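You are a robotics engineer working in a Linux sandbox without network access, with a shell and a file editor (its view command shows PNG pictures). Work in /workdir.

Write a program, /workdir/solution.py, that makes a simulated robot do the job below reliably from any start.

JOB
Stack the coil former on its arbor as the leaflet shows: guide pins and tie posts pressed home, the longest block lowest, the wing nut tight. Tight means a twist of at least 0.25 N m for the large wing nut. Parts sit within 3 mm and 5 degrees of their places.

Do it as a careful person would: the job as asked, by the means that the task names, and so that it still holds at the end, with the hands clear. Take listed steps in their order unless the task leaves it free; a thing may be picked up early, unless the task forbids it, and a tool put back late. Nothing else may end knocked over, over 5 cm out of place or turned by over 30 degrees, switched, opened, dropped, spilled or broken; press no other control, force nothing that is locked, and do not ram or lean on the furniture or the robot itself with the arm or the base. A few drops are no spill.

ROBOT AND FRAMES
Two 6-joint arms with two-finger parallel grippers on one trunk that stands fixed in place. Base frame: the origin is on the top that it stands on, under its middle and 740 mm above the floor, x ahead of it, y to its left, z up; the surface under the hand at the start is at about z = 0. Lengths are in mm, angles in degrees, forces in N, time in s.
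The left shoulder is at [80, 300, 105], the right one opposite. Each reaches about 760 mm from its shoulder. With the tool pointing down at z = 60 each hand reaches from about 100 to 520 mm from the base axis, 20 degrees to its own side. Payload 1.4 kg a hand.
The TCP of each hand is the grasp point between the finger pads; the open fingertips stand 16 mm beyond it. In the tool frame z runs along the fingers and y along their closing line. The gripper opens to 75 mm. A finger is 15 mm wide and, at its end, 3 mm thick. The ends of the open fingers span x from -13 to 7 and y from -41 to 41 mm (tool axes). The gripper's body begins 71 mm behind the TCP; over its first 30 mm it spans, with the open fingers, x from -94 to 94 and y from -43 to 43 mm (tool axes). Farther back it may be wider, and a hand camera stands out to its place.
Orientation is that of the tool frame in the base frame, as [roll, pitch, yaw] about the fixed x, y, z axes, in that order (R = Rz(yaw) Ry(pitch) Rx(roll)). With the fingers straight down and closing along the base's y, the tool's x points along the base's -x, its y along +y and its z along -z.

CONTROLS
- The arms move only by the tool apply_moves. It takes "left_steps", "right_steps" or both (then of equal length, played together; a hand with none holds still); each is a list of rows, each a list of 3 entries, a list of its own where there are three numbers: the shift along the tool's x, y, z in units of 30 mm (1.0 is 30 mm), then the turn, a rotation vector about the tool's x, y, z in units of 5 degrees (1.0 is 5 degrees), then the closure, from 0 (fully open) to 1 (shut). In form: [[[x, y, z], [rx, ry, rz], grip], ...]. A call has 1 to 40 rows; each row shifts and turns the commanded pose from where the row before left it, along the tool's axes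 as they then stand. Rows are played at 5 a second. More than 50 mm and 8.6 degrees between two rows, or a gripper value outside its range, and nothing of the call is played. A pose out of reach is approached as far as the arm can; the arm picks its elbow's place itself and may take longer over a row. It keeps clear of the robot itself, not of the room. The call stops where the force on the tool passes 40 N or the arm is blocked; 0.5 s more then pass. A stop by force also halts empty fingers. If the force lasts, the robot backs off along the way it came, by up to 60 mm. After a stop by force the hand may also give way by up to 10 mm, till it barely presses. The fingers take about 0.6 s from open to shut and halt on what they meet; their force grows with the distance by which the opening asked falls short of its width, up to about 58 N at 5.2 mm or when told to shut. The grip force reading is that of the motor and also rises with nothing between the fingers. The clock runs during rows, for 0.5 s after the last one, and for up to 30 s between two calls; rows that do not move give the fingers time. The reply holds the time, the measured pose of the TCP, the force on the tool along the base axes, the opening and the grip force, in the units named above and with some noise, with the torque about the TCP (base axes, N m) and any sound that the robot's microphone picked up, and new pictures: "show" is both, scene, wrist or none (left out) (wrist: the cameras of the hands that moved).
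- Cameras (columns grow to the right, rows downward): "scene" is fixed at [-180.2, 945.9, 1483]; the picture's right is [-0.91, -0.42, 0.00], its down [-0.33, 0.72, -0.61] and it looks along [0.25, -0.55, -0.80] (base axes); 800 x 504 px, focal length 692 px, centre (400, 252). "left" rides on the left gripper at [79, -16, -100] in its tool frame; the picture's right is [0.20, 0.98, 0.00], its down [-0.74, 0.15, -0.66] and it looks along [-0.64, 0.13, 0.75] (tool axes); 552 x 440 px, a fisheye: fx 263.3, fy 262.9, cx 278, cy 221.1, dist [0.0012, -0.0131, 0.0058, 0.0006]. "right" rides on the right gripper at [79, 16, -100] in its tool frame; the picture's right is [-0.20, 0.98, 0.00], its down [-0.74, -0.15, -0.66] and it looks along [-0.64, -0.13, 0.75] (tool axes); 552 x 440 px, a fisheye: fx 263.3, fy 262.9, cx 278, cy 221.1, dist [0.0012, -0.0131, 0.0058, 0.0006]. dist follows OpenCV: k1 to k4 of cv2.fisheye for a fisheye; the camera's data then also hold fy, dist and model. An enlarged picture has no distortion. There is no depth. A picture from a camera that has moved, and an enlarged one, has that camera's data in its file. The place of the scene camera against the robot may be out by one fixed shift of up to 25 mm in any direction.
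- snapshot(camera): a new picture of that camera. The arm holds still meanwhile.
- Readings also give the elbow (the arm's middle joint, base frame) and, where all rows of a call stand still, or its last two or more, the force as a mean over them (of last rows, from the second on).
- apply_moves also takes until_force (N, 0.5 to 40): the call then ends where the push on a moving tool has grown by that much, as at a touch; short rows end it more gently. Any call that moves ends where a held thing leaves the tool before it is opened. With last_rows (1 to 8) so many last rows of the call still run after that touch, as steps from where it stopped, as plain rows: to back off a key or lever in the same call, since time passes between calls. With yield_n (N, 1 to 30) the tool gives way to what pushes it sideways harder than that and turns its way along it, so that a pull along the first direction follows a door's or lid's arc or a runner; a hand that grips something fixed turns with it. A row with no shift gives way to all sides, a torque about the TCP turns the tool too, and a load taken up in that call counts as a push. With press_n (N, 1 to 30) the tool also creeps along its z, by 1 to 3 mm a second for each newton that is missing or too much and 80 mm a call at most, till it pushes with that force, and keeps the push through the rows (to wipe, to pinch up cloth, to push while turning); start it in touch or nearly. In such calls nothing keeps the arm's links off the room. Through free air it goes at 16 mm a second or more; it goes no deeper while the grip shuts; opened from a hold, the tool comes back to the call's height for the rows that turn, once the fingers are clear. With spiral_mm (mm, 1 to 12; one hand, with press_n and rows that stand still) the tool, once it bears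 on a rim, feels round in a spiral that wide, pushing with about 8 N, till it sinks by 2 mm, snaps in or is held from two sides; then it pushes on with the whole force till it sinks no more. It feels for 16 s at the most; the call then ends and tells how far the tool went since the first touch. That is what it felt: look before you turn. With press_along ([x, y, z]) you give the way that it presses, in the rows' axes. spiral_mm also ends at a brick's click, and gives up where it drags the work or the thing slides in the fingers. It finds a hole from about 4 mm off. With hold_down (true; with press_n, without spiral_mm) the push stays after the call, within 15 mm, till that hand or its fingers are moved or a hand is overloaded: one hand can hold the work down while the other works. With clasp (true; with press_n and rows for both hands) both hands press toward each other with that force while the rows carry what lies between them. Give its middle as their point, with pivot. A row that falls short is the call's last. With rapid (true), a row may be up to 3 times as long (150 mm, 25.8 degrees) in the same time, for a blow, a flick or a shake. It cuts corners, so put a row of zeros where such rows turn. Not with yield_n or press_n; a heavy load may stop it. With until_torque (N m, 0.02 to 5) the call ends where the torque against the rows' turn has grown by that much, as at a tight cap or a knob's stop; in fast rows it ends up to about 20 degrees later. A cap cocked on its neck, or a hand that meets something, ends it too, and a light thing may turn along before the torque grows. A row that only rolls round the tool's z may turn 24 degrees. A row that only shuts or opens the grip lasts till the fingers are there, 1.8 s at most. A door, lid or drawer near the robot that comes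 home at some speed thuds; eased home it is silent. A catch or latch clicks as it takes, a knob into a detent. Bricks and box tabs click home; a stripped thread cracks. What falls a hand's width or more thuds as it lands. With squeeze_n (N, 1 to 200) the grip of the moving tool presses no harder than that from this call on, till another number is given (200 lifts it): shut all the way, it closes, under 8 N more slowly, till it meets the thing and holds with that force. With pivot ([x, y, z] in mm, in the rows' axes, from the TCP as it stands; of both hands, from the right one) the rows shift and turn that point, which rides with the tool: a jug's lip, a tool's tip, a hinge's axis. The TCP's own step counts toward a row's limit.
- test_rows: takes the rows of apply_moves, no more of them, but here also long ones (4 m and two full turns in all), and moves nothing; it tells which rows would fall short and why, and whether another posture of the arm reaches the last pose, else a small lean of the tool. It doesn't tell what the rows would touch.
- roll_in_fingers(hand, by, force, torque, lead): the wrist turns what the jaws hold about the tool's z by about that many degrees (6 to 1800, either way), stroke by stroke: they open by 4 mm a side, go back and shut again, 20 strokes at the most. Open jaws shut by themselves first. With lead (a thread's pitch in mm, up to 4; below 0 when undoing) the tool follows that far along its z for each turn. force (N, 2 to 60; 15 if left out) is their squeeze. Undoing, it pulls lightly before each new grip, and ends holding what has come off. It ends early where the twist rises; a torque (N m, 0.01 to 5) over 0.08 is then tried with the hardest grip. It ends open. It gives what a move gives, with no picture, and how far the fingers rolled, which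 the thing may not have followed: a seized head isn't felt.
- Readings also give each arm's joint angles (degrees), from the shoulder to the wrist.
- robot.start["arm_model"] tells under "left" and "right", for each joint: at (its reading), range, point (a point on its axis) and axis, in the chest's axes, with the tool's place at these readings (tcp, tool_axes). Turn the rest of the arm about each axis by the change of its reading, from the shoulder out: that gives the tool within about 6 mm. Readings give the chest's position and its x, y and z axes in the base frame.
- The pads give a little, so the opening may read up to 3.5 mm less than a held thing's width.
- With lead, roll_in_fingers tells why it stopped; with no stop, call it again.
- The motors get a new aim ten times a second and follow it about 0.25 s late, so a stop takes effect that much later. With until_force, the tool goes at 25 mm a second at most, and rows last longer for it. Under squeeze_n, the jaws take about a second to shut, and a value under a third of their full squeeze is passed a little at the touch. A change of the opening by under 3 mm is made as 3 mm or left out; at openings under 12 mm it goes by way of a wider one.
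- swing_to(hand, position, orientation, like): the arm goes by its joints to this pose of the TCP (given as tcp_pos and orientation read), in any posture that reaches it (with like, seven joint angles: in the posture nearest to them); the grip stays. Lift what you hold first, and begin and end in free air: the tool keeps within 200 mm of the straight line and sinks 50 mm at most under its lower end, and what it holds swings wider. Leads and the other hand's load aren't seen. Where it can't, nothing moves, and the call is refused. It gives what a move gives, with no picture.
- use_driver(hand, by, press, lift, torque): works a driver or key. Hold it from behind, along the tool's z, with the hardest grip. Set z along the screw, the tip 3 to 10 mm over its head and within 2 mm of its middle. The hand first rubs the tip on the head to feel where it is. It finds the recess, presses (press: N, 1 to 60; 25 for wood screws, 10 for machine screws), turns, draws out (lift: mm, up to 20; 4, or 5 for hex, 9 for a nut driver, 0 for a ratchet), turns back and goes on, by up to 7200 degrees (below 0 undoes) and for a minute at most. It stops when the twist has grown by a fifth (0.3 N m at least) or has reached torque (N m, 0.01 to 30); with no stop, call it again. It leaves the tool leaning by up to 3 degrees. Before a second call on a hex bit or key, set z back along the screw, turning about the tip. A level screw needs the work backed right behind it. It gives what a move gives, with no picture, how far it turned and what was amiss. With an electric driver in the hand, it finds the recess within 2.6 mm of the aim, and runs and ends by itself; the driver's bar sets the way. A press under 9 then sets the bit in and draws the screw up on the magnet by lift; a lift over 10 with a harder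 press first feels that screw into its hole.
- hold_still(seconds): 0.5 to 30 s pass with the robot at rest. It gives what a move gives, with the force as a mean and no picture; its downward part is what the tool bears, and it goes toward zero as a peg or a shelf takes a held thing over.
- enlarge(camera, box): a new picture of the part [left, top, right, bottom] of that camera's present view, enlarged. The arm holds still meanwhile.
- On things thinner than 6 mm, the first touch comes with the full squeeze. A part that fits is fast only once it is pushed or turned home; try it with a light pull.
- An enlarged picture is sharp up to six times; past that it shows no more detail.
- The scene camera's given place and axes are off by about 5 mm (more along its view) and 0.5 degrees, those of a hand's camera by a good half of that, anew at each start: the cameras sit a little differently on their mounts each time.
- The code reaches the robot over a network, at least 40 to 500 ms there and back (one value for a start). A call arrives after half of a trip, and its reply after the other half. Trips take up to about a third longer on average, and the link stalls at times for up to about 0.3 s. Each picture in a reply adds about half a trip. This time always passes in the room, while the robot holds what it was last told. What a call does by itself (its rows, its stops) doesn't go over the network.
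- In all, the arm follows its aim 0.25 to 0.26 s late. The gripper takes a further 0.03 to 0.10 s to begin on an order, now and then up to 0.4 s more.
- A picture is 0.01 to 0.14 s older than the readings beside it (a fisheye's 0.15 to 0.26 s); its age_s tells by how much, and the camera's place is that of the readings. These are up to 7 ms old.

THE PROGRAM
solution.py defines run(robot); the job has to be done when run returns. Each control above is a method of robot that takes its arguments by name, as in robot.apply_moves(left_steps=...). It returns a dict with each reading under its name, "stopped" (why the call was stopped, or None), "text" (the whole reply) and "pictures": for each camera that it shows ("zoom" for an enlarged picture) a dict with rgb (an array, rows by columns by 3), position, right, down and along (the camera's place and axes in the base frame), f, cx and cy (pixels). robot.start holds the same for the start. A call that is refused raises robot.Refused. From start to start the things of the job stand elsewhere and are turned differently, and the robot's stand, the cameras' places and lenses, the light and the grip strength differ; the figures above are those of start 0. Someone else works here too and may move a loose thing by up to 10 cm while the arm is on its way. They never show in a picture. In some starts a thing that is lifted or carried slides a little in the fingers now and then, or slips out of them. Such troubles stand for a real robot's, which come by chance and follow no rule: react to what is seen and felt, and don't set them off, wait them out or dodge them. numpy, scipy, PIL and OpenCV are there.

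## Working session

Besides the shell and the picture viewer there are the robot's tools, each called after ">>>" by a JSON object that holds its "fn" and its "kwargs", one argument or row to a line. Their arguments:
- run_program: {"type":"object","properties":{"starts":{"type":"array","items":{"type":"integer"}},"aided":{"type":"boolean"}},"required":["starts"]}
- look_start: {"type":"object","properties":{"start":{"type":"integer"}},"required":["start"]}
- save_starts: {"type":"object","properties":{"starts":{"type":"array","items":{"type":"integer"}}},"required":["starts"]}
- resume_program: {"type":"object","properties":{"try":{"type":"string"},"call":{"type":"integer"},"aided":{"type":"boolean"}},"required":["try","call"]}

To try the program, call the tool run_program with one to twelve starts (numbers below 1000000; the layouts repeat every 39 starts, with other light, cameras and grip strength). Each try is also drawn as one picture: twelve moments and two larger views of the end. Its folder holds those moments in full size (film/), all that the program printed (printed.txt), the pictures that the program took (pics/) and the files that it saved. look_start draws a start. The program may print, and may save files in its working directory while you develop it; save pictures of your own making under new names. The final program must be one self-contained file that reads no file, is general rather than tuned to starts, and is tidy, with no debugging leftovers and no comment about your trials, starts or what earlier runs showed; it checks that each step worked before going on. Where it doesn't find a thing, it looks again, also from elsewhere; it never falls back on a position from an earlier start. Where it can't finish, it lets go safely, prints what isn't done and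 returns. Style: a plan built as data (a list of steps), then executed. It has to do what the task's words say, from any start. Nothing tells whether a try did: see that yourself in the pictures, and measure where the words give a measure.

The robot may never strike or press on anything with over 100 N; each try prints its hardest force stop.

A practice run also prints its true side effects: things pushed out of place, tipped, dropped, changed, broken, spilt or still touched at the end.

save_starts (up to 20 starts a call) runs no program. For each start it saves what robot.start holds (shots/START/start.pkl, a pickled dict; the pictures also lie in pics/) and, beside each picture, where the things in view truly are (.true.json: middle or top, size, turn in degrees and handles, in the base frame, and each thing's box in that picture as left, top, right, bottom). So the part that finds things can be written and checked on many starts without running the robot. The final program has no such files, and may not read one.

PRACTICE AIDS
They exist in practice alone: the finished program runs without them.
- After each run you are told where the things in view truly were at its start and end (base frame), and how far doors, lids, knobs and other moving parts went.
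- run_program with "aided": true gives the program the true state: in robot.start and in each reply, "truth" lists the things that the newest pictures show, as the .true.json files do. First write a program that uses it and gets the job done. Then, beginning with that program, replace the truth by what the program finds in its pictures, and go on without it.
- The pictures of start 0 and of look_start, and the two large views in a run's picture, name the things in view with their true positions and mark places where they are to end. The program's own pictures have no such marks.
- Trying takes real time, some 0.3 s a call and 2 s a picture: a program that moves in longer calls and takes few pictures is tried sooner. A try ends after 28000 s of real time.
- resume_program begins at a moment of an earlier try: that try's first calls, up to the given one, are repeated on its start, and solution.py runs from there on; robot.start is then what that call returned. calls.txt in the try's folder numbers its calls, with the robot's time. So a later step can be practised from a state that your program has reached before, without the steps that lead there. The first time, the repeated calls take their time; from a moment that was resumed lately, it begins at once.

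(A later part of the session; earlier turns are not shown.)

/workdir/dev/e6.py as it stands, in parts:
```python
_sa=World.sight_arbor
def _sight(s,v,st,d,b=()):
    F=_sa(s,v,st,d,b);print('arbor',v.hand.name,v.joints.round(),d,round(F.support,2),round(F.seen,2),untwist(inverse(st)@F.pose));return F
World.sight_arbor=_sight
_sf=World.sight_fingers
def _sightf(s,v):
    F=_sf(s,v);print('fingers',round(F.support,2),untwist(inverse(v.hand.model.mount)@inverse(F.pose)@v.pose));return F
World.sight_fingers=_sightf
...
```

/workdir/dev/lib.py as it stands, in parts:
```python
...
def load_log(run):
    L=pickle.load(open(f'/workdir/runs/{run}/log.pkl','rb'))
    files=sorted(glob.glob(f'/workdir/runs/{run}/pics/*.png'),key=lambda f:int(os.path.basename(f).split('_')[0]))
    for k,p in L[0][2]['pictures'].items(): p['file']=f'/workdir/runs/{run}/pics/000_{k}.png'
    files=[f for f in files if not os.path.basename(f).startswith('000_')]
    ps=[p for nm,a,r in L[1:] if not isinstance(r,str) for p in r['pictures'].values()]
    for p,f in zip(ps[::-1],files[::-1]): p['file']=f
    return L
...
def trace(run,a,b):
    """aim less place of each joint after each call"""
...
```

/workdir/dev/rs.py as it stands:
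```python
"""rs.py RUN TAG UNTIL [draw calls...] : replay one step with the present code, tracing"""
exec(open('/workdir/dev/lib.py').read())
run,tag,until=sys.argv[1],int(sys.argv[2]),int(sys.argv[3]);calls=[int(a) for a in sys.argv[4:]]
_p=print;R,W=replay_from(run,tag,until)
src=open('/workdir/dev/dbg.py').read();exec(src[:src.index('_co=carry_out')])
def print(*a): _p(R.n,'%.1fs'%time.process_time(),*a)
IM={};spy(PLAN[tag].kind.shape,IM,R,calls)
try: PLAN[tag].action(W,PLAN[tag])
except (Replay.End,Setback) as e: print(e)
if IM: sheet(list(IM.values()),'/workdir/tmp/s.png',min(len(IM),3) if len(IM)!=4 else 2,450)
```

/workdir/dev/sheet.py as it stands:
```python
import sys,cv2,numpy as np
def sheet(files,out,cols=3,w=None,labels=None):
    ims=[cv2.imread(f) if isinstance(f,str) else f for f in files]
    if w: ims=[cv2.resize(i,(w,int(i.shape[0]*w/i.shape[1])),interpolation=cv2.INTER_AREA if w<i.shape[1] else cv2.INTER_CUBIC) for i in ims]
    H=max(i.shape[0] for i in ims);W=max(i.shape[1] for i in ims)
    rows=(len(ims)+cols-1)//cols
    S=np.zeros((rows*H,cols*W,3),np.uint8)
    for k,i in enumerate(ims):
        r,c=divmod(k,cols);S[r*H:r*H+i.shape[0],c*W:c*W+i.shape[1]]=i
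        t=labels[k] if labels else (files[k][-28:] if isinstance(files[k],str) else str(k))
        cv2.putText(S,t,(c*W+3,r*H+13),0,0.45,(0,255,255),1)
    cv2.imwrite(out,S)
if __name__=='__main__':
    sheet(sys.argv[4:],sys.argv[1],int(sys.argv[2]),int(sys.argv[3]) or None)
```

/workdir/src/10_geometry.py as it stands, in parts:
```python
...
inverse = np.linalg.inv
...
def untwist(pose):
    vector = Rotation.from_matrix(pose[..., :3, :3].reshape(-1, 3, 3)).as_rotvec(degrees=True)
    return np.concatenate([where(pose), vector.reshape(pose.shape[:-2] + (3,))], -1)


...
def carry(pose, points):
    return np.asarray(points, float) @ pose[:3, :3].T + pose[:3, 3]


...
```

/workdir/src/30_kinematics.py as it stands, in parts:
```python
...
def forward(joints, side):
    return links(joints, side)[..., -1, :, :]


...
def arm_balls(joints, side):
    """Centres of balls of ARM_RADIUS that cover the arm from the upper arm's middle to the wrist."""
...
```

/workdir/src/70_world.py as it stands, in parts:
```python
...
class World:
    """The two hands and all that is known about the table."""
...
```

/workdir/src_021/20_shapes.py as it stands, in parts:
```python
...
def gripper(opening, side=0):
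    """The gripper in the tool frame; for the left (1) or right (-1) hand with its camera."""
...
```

View /workdir/tmp/s.png

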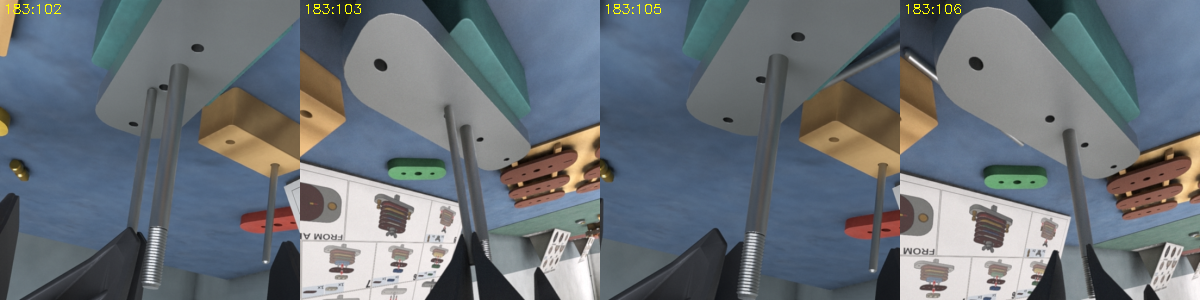

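```bash
cd /workdir; cat >> dev/rs.py <<'EOF'
EOF
python3 - <<'EOF'
s=open('/workdir/dev/rs.py').read()
s=s.replace("IM={};","""_sa=World.sight_arbor
def _s(self,view,start,*a):
    F=_sa(self,view,start,*a)
    if R.n+1 in calls or R.n in calls: print('   arbor',view.hand.name,round(F.support,2),round(F.seen,2),untwist(inverse(start)@F.pose).round(1))
    return F
World.sight_arbor=_s
IM={};""")
open('/workdir/dev/rs.py','w').write(s)
EOF
python3 dev/rs.py 023_start183 0 103 74 103 | sed 's/  */ /g' | cut -c1-130 | grep -v "^[89]"
```

```text
61 4.0s choose guide pin right 11 lean 50 [11. 6. 93.] at [ 467. -118. 57.]
64 4.3s again 0.84 [ 0.1 -0.4 4.5 1.4 -2.9 -0. ]
69 4.5s load 0.96 [ 4.5 -0.4 2.4 -0.5 3.3 0.7] w 4.9
69 4.6s placing 12 low -10.0
73 5.0s arbor left 0.8 0.58 [ 0. 0.5 -0.3 0. 0.1 0. ]
74 5.1s arbor right 0.89 0.75 [ 0.8 -0.9 1.4 -0.2 -0.3 0.1]
74 5.4s load 0.97 [ 1.4 -0. 5.1 0.1 0.1 0. ] w 4.9 at [-5.5 -2.1 23.5 -0.2 0.6 -0.1] F 0.3
78 5.8s load 0.82 [ 5.4 0.4 2.3 0.2 -4.7 -0.6] w 4.9 at [-7.5 -1.4 1.6 -1.8 4.9 0.1] F 0.81
102 7.8s arbor left 0.82 0.72 [ 0.3 0.6 -0.5 0.1 0.1 0. ]
103 7.9s arbor right 0.91 0.78 [ 1.2 0.9 1.1 -0.1 -0.2 0.2]
103 8.2s load 0.88 [ 0.9 -1. 0.1 0.3 0.1 0.3] w 4.9 at [ 0.6 -0.3 -6.6 0.2 0.2 -0.4] F 1.58
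103 8.2s end of log
```

View /workdir/tmp/s.png

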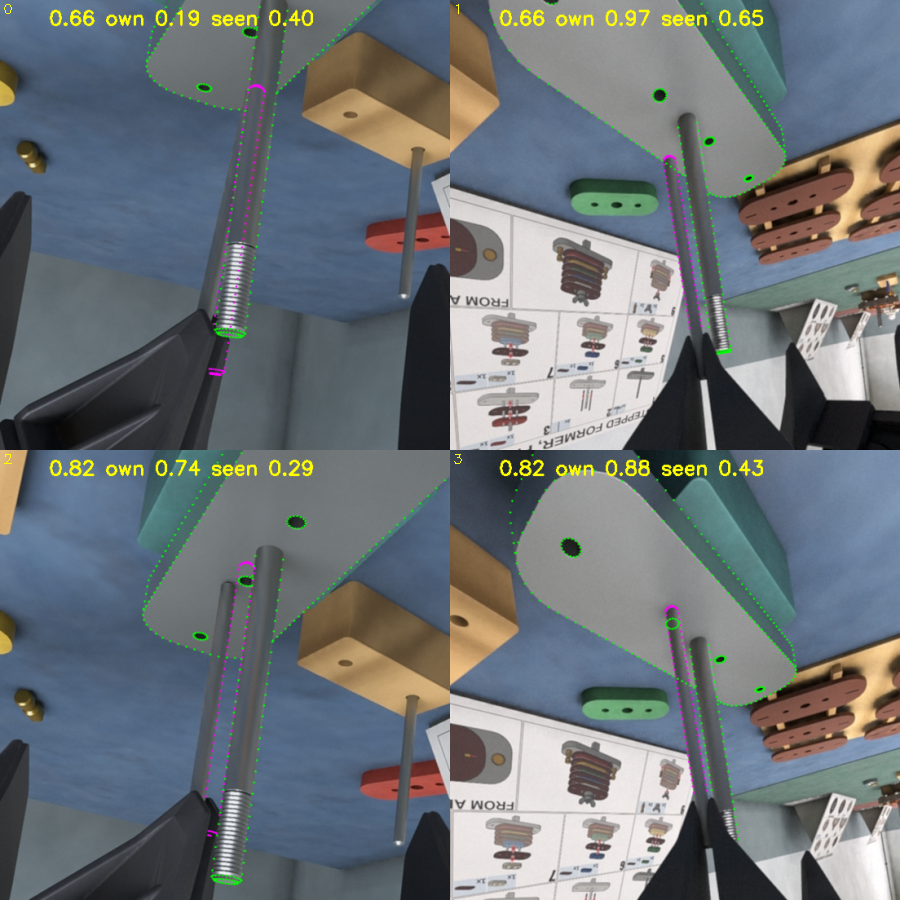

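```bash
cd /workdir
cat > tmp/t2.py <<'EOF'
exec(open('/workdir/dev/lib.py').read())
out=[]
for d in sorted(glob.glob('/workdir/runs/023_*')):
    run=os.path.basename(d);L=load_log(run);N=[l for l in open(d+'/notes.txt') if re.match(r'\d+ \d+s',l)]
    for a,b,c in zip(N,N[1:],N[2:]):
        if 'seated' in c and ' w ' in b and float(b.split(' w ')[1].split()[0])<7 and ' at ' in a:
            z=lambda l:float(l.split(' at [')[1].split()[2]);n0,n1=int(a.split()[0]),int(b.split()[0])
            k=[k for nm,k,r in L[n0:n1] if nm=='apply_moves'][-1];h='left' if 'left_steps' in k else 'right'
            Zs=[r[h+'_tcp_pos'][2] for nm,k,r in L[:n1] if nm=='apply_moves'];m=sum(nm=='apply_moves' for nm,k,r in L[:n0])
            out.append(f"{run[-3:]} {z(a):.1f}>{z(b):.1f} d{Zs[-1]-Zs[m-1]:.1f} s{c.split()[3]}")
print('; '.join(out))
for d in sorted(glob.glob('/workdir/runs/02[23]_*')):
    run=os.path.basename(d);L=load_log(run)
    for l in open(d+'/notes.txt'):
        if 'did not get' in l and re.match(r'\d+ ',l):
            n=int(l.split()[0]);r=[r for nm,k,r in L[:n+1] if nm=='apply_moves'][-1];Q={}
            for h,s in(('left',1),('right',-1)): Q[s]=np.delete(r[h+'_joint angles'],2)
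            P={s:carry(forward(Q[s],s),gripper(round(r[h+'_grip_width']),s).cloud) for h,s in(('left',1),('right',-1))};B={s:arm_balls(Q[s],s) for s in Q}
            print(run[-3:],n,'tool-tool %.0f  ball-ball %.0f  ltool-rball %.0f rtool-lball %.0f'%(cdist(P[1],P[-1]).min(),cdist(B[1],B[-1]).min(),cdist(P[1],B[-1]).min(),cdist(P[-1],B[1]).min()),Q[1].round(),Q[-1].round())
EOF
python3 tmp/t2.py
```

```text
168 -3.4>-9.8 d-6.0 s0.73; 169 -3.9>-11.7 d-8.0 s0.78; 169 -3.0>-10.3 d-7.4 s0.81; 170 -5.0>-12.0 d-6.6 s0.78; 170 -2.1>-11.0 d-8.5 s0.79; 171 -3.2>-10.2 d-6.4 s0.8; 171 -2.4>-9.9 d-7.1 s0.87; 172 -3.2>-10.5 d-7.0 s0.74; 172 -3.0>-10.4 d-6.4 s0.85; 173 -2.2>-10.0 d-7.0 s0.72; 173 -2.2>-9.4 d-5.5 s0.83; 174 -3.2>-11.3 d-6.4 s0.82; 174 -5.0>-10.2 d-4.5 s0.87; 179 -1.7>-10.3 d-8.1 s0.69; 179 -1.9>-10.2 d-8.2 s0.77; 180 -3.1>-10.7 d-8.3 s0.78; 180 -2.3>-10.3 d-7.7 s0.82; 181 -2.8>-9.7 d-6.4 s0.74; 181 -3.3>-10.1 d-5.4 s0.82; 183 -6.2>-6.6 d0.6 s0.05; 183 -2.7>-3.8 d0.0 s0.05; 184 -2.8>-9.9 d-6.5 s0.76; 184 -2.5>-9.9 d-7.3 s0.88
168 128 tool-tool 65  ball-ball 226  ltool-rball 104 rtool-lball 186 [  8.   0.  83.  79.  66. -58.] [ 61.  28.  71.  61. 143.  66.]
168 251 tool-tool 390  ball-ball 479  ltool-rball 454 rtool-lball 427 [ 54. -24. 136.  68.  88.  35.] [  0. -35. 104.  76.  91.  -0.]
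173 105 tool-tool 68  ball-ball 229  ltool-rball 107 rtool-lball 189 [  7.  -2.  86.  77.  65. -56.] [ 61.  28.  71.  60. 144.  64.]
173 444 tool-tool 3  ball-ball 210  ltool-rball 122 rtool-lball 86 [ 39.  13.  71.  80.  54. -59.] [ 57. -11.  94.  48. 101.  16.]
173 451 tool-tool 242  ball-ball 434  ltool-rball 328 rtool-lball 350 [ 35.  20.  74.  87.  38. -58.] [ -0. -35. 105.  75.  90.  -0.]
173 460 tool-tool 239  ball-ball 447  ltool-rball 337 rtool-lball 355 [ 33.  18.  75.  65.  48. -50.] [ -0. -35. 105.  75.  90.  -0.]
173 469 tool-tool 85  ball-ball 183  ltool-rball 145 rtool-lball 120 [ 84.  41.  69.  57. 117.  70.] [ -0. -35. 105.  75.  90.  -0.]
```

```bash
cd /workdir; python3 -c "
exec(open('dev/lib.py').read());trace('023_start173',439,453);print();trace('023_start168',248,252)
L=load_log('023_start173');print(L[443][2]['text'][:330])" | sed 's/  */ /g' | cut -c1-330; awk '$1>=215 && $1<=265' runs/023_start168/notes.txt | sed 's/guide pin/pin/; s/\[[^]]*\] w/ w/; s/  */ /g' | cut -c1-100
```

```text
439 l 4 q [ 31.9 17.7 74.9 62.7 53. -51.4] lag [-0.3 0.9 -0.7 -0.6 0.4 0.5] z 187.2 F [ 0. 1. -1.] w 55.0 
440 l 38 q [ 42.4 7.8 81.8 67.6 61.5 -37.9] lag [ 30.3 39.2 -20. -11.9 66.6 107. ] z 200.6 F [14. 3. -2.] w 55.0 
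441 l 40 q [ 42.6 7.9 80.8 69.4 62.1 -38.4] lag [13.1 17.4 -8.1 -7.5 28.6 47.7] z 202.8 F [10. 5. -5.] w 55.0 
442 l 33 q [ 39.3 13. 71. 79.6 54.9 -56.6] lag [ 3.3 -4.5 10.2 -12.9 6.9 19.6] z 219.3 F [ 6. -2. -5.] w 55.0 
443 l 15 q [ 39.1 13. 70.9 79.7 54.3 -58. ] lag [ 0.3 -0.6 0.5 -1. 1. 2.2] z 219.9 F [ 8. -4. -3.] w 55.0 
444 l 3 q [ 39.1 13.1 70.9 79.7 53.7 -59.2] lag [ 0.2 -0.6 0.5 -0.9 1. 2.1] z 220.6 F [ 8. -4. -3.] w 55.0 
445 r 10 q [ 60.4 -14.5 88.7 59.9 111.1 19. ] lag [-0.4 -0.8 -0.7 0.6 0.4 0.5] z 292.9 F [ 0. 1. -1.] w 74.7 
446 r 12 q [ -0.2 -35.4 105.3 75. 89.7 -0.1] lag [-0. -0.1 0.4 0.9 -0.4 -0.3] z 239.3 F [0. 2. 1.] w 74.7 
447 l 8 q [ 32.6 19.6 69.2 73.8 47.7 -52.3] lag [-1.4 2. -3.9 -7. 4.7 3. ] z 201.1 F [-3. 1. -2.] w 55.0 
448 l 7 q [ 33.2 19.5 70.7 79.4 43.5 -54.2] lag [-0.8 0.8 -2.1 -6.5 4.5 2.7] z 197.6 F [ 0. 0. -1.] w 55.0 
449 l 6 q [ 34.1 19.5 71. 86.9 40. -57.3] lag [-1. 0.8 -0.8 -8.3 3.8 4. ] z 202.1 F [ 1. -0. 1.] w 55.0 
450 l 7 q [ 34.4 19.5 72.7 87.1 39.2 -57.3] lag [-0.4 0.8 -2.2 -1. 1.1 1. ] z 196.9 F [2. 0. 1.] w 55.0 
451 l 4 q [ 34.8 19.5 74.1 87.3 38.5 -57.4] lag [-0.5 0.7 -2. -1. 0.9 1. ] z 192.2 F [ 2. -1. 1.] w 55.0 
452 l 3 q [ 35.1 19.6 76.1 87.3 37.7 -57.5] lag [-0.5 0.7 -2.5 -0.8 1.1 1. ] z 186.0 F [ 2. -1. 0.] w 55.0 
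453 l 4 q [ 35.5 19.5 78.4 87.4 37. -57.6] lag [-0.5 0.7 -2.8 -0.9 1. 1. ] z 179.2 F [ 2. -0. 1.] w 55.0 

248 l 5 q [ 60.8 -24.1 137.5 67. 89. 35.4] lag [ 2.5 0.3 1. -0.9 0.7 0.2] z 64.7 F [-0. 0. -1.] w 35.8 
249 l 4 q [ 58.5 -24.1 137.1 67.3 88.6 35.4] lag [ 2.3 0.1 0.8 -0.8 0.8 0.2] z 66.5 F [-0. -0. -1.] w 35.8 
250 l 4 q [ 56.1 -23.9 136.7 67.5 88.2 35.4] lag [ 2.5 -0.1 0.9 -0.6 0.9 0.2] z 68.1 F [-0. -1. -1.] w 35.8 
251 l 4 q [ 53.7 -23.8 136.2 67.6 87.6 35.3] lag [ 2.5 -0.2 0.9 -0.6 1. 0.3] z 70.0 F [-0. -1. -1.] w 35.8 
252 l 4 q [ 51.2 -23.7 135.6 67.9 87. 35.4] lag [ 2.5 -0.2 1.1 -0.8 1. 0.2] z 73.0 F [-1. -0. -1.] w 35.8 
t: 777.1
left_tcp_pos: [296.8, 21.7, 219.9]
left_orientation: [-175.7, 38.6, 79.1]
left_ft_force: [7.8, -4.0, -3.0]
left_torque: [0.28, 0.59, 0.2]
left_grip_width: 55.0
left_grasp_force: 54.8
left_joint angles: [39.1, 13.0, 0.0, 70.8, 79.8, 54.3, -58.0]
left_elbow: [122.0, 249.9, 361.8]
left hand out of reach, approached as far 
216 318s load 0.73 w 4.8 at [ 0. 1.7 2.1 0.3 -0.2 0.2] F 6.05
219 320s load 0.71 w 4.8 at [ 0.2 3.6 2.1 0.5 0.1 -0.5] F 7.73
222 322s load 0.7 w 4.8 at [-0.2 3.3 2.3 0.5 0.5 -0.3] F 6.87
223 325s Setback: the pin does not go on.
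230 342s again 0.55 False
230 342s Setback: the pin is no longer where it was.
245 362s choose pin left -99 lean -90 [-14. 0. 89.] at [116. 157. 1.]
251 375s Setback: the left arm did not get where it was sent.
255 380s choose pin left -94 lean -90 [-14. 0. 89.] at [116. 157. 1.]
262 391s again 0.0 False
262 391s Setback: the pin is no longer where it was.
```

```bash
cd /workdir && ls && wc -l src/*
```

```text
__pycache__
dev
pics
runs
shots
solution.py
src
src_021
start0
tmp
   97 src/10_geometry.py
  117 src/20_shapes.py
  127 src/30_kinematics.py
  164 src/40_hand.py
  232 src/50_vision.py
  105 src/55_things.py
  132 src/60_space.py
   76 src/65_search.py
  234 src/70_world.py
   99 src/75_grasps.py
  206 src/80_handling.py
  218 src/85_steps.py
   50 src/90_plan.py
 1857 total
```

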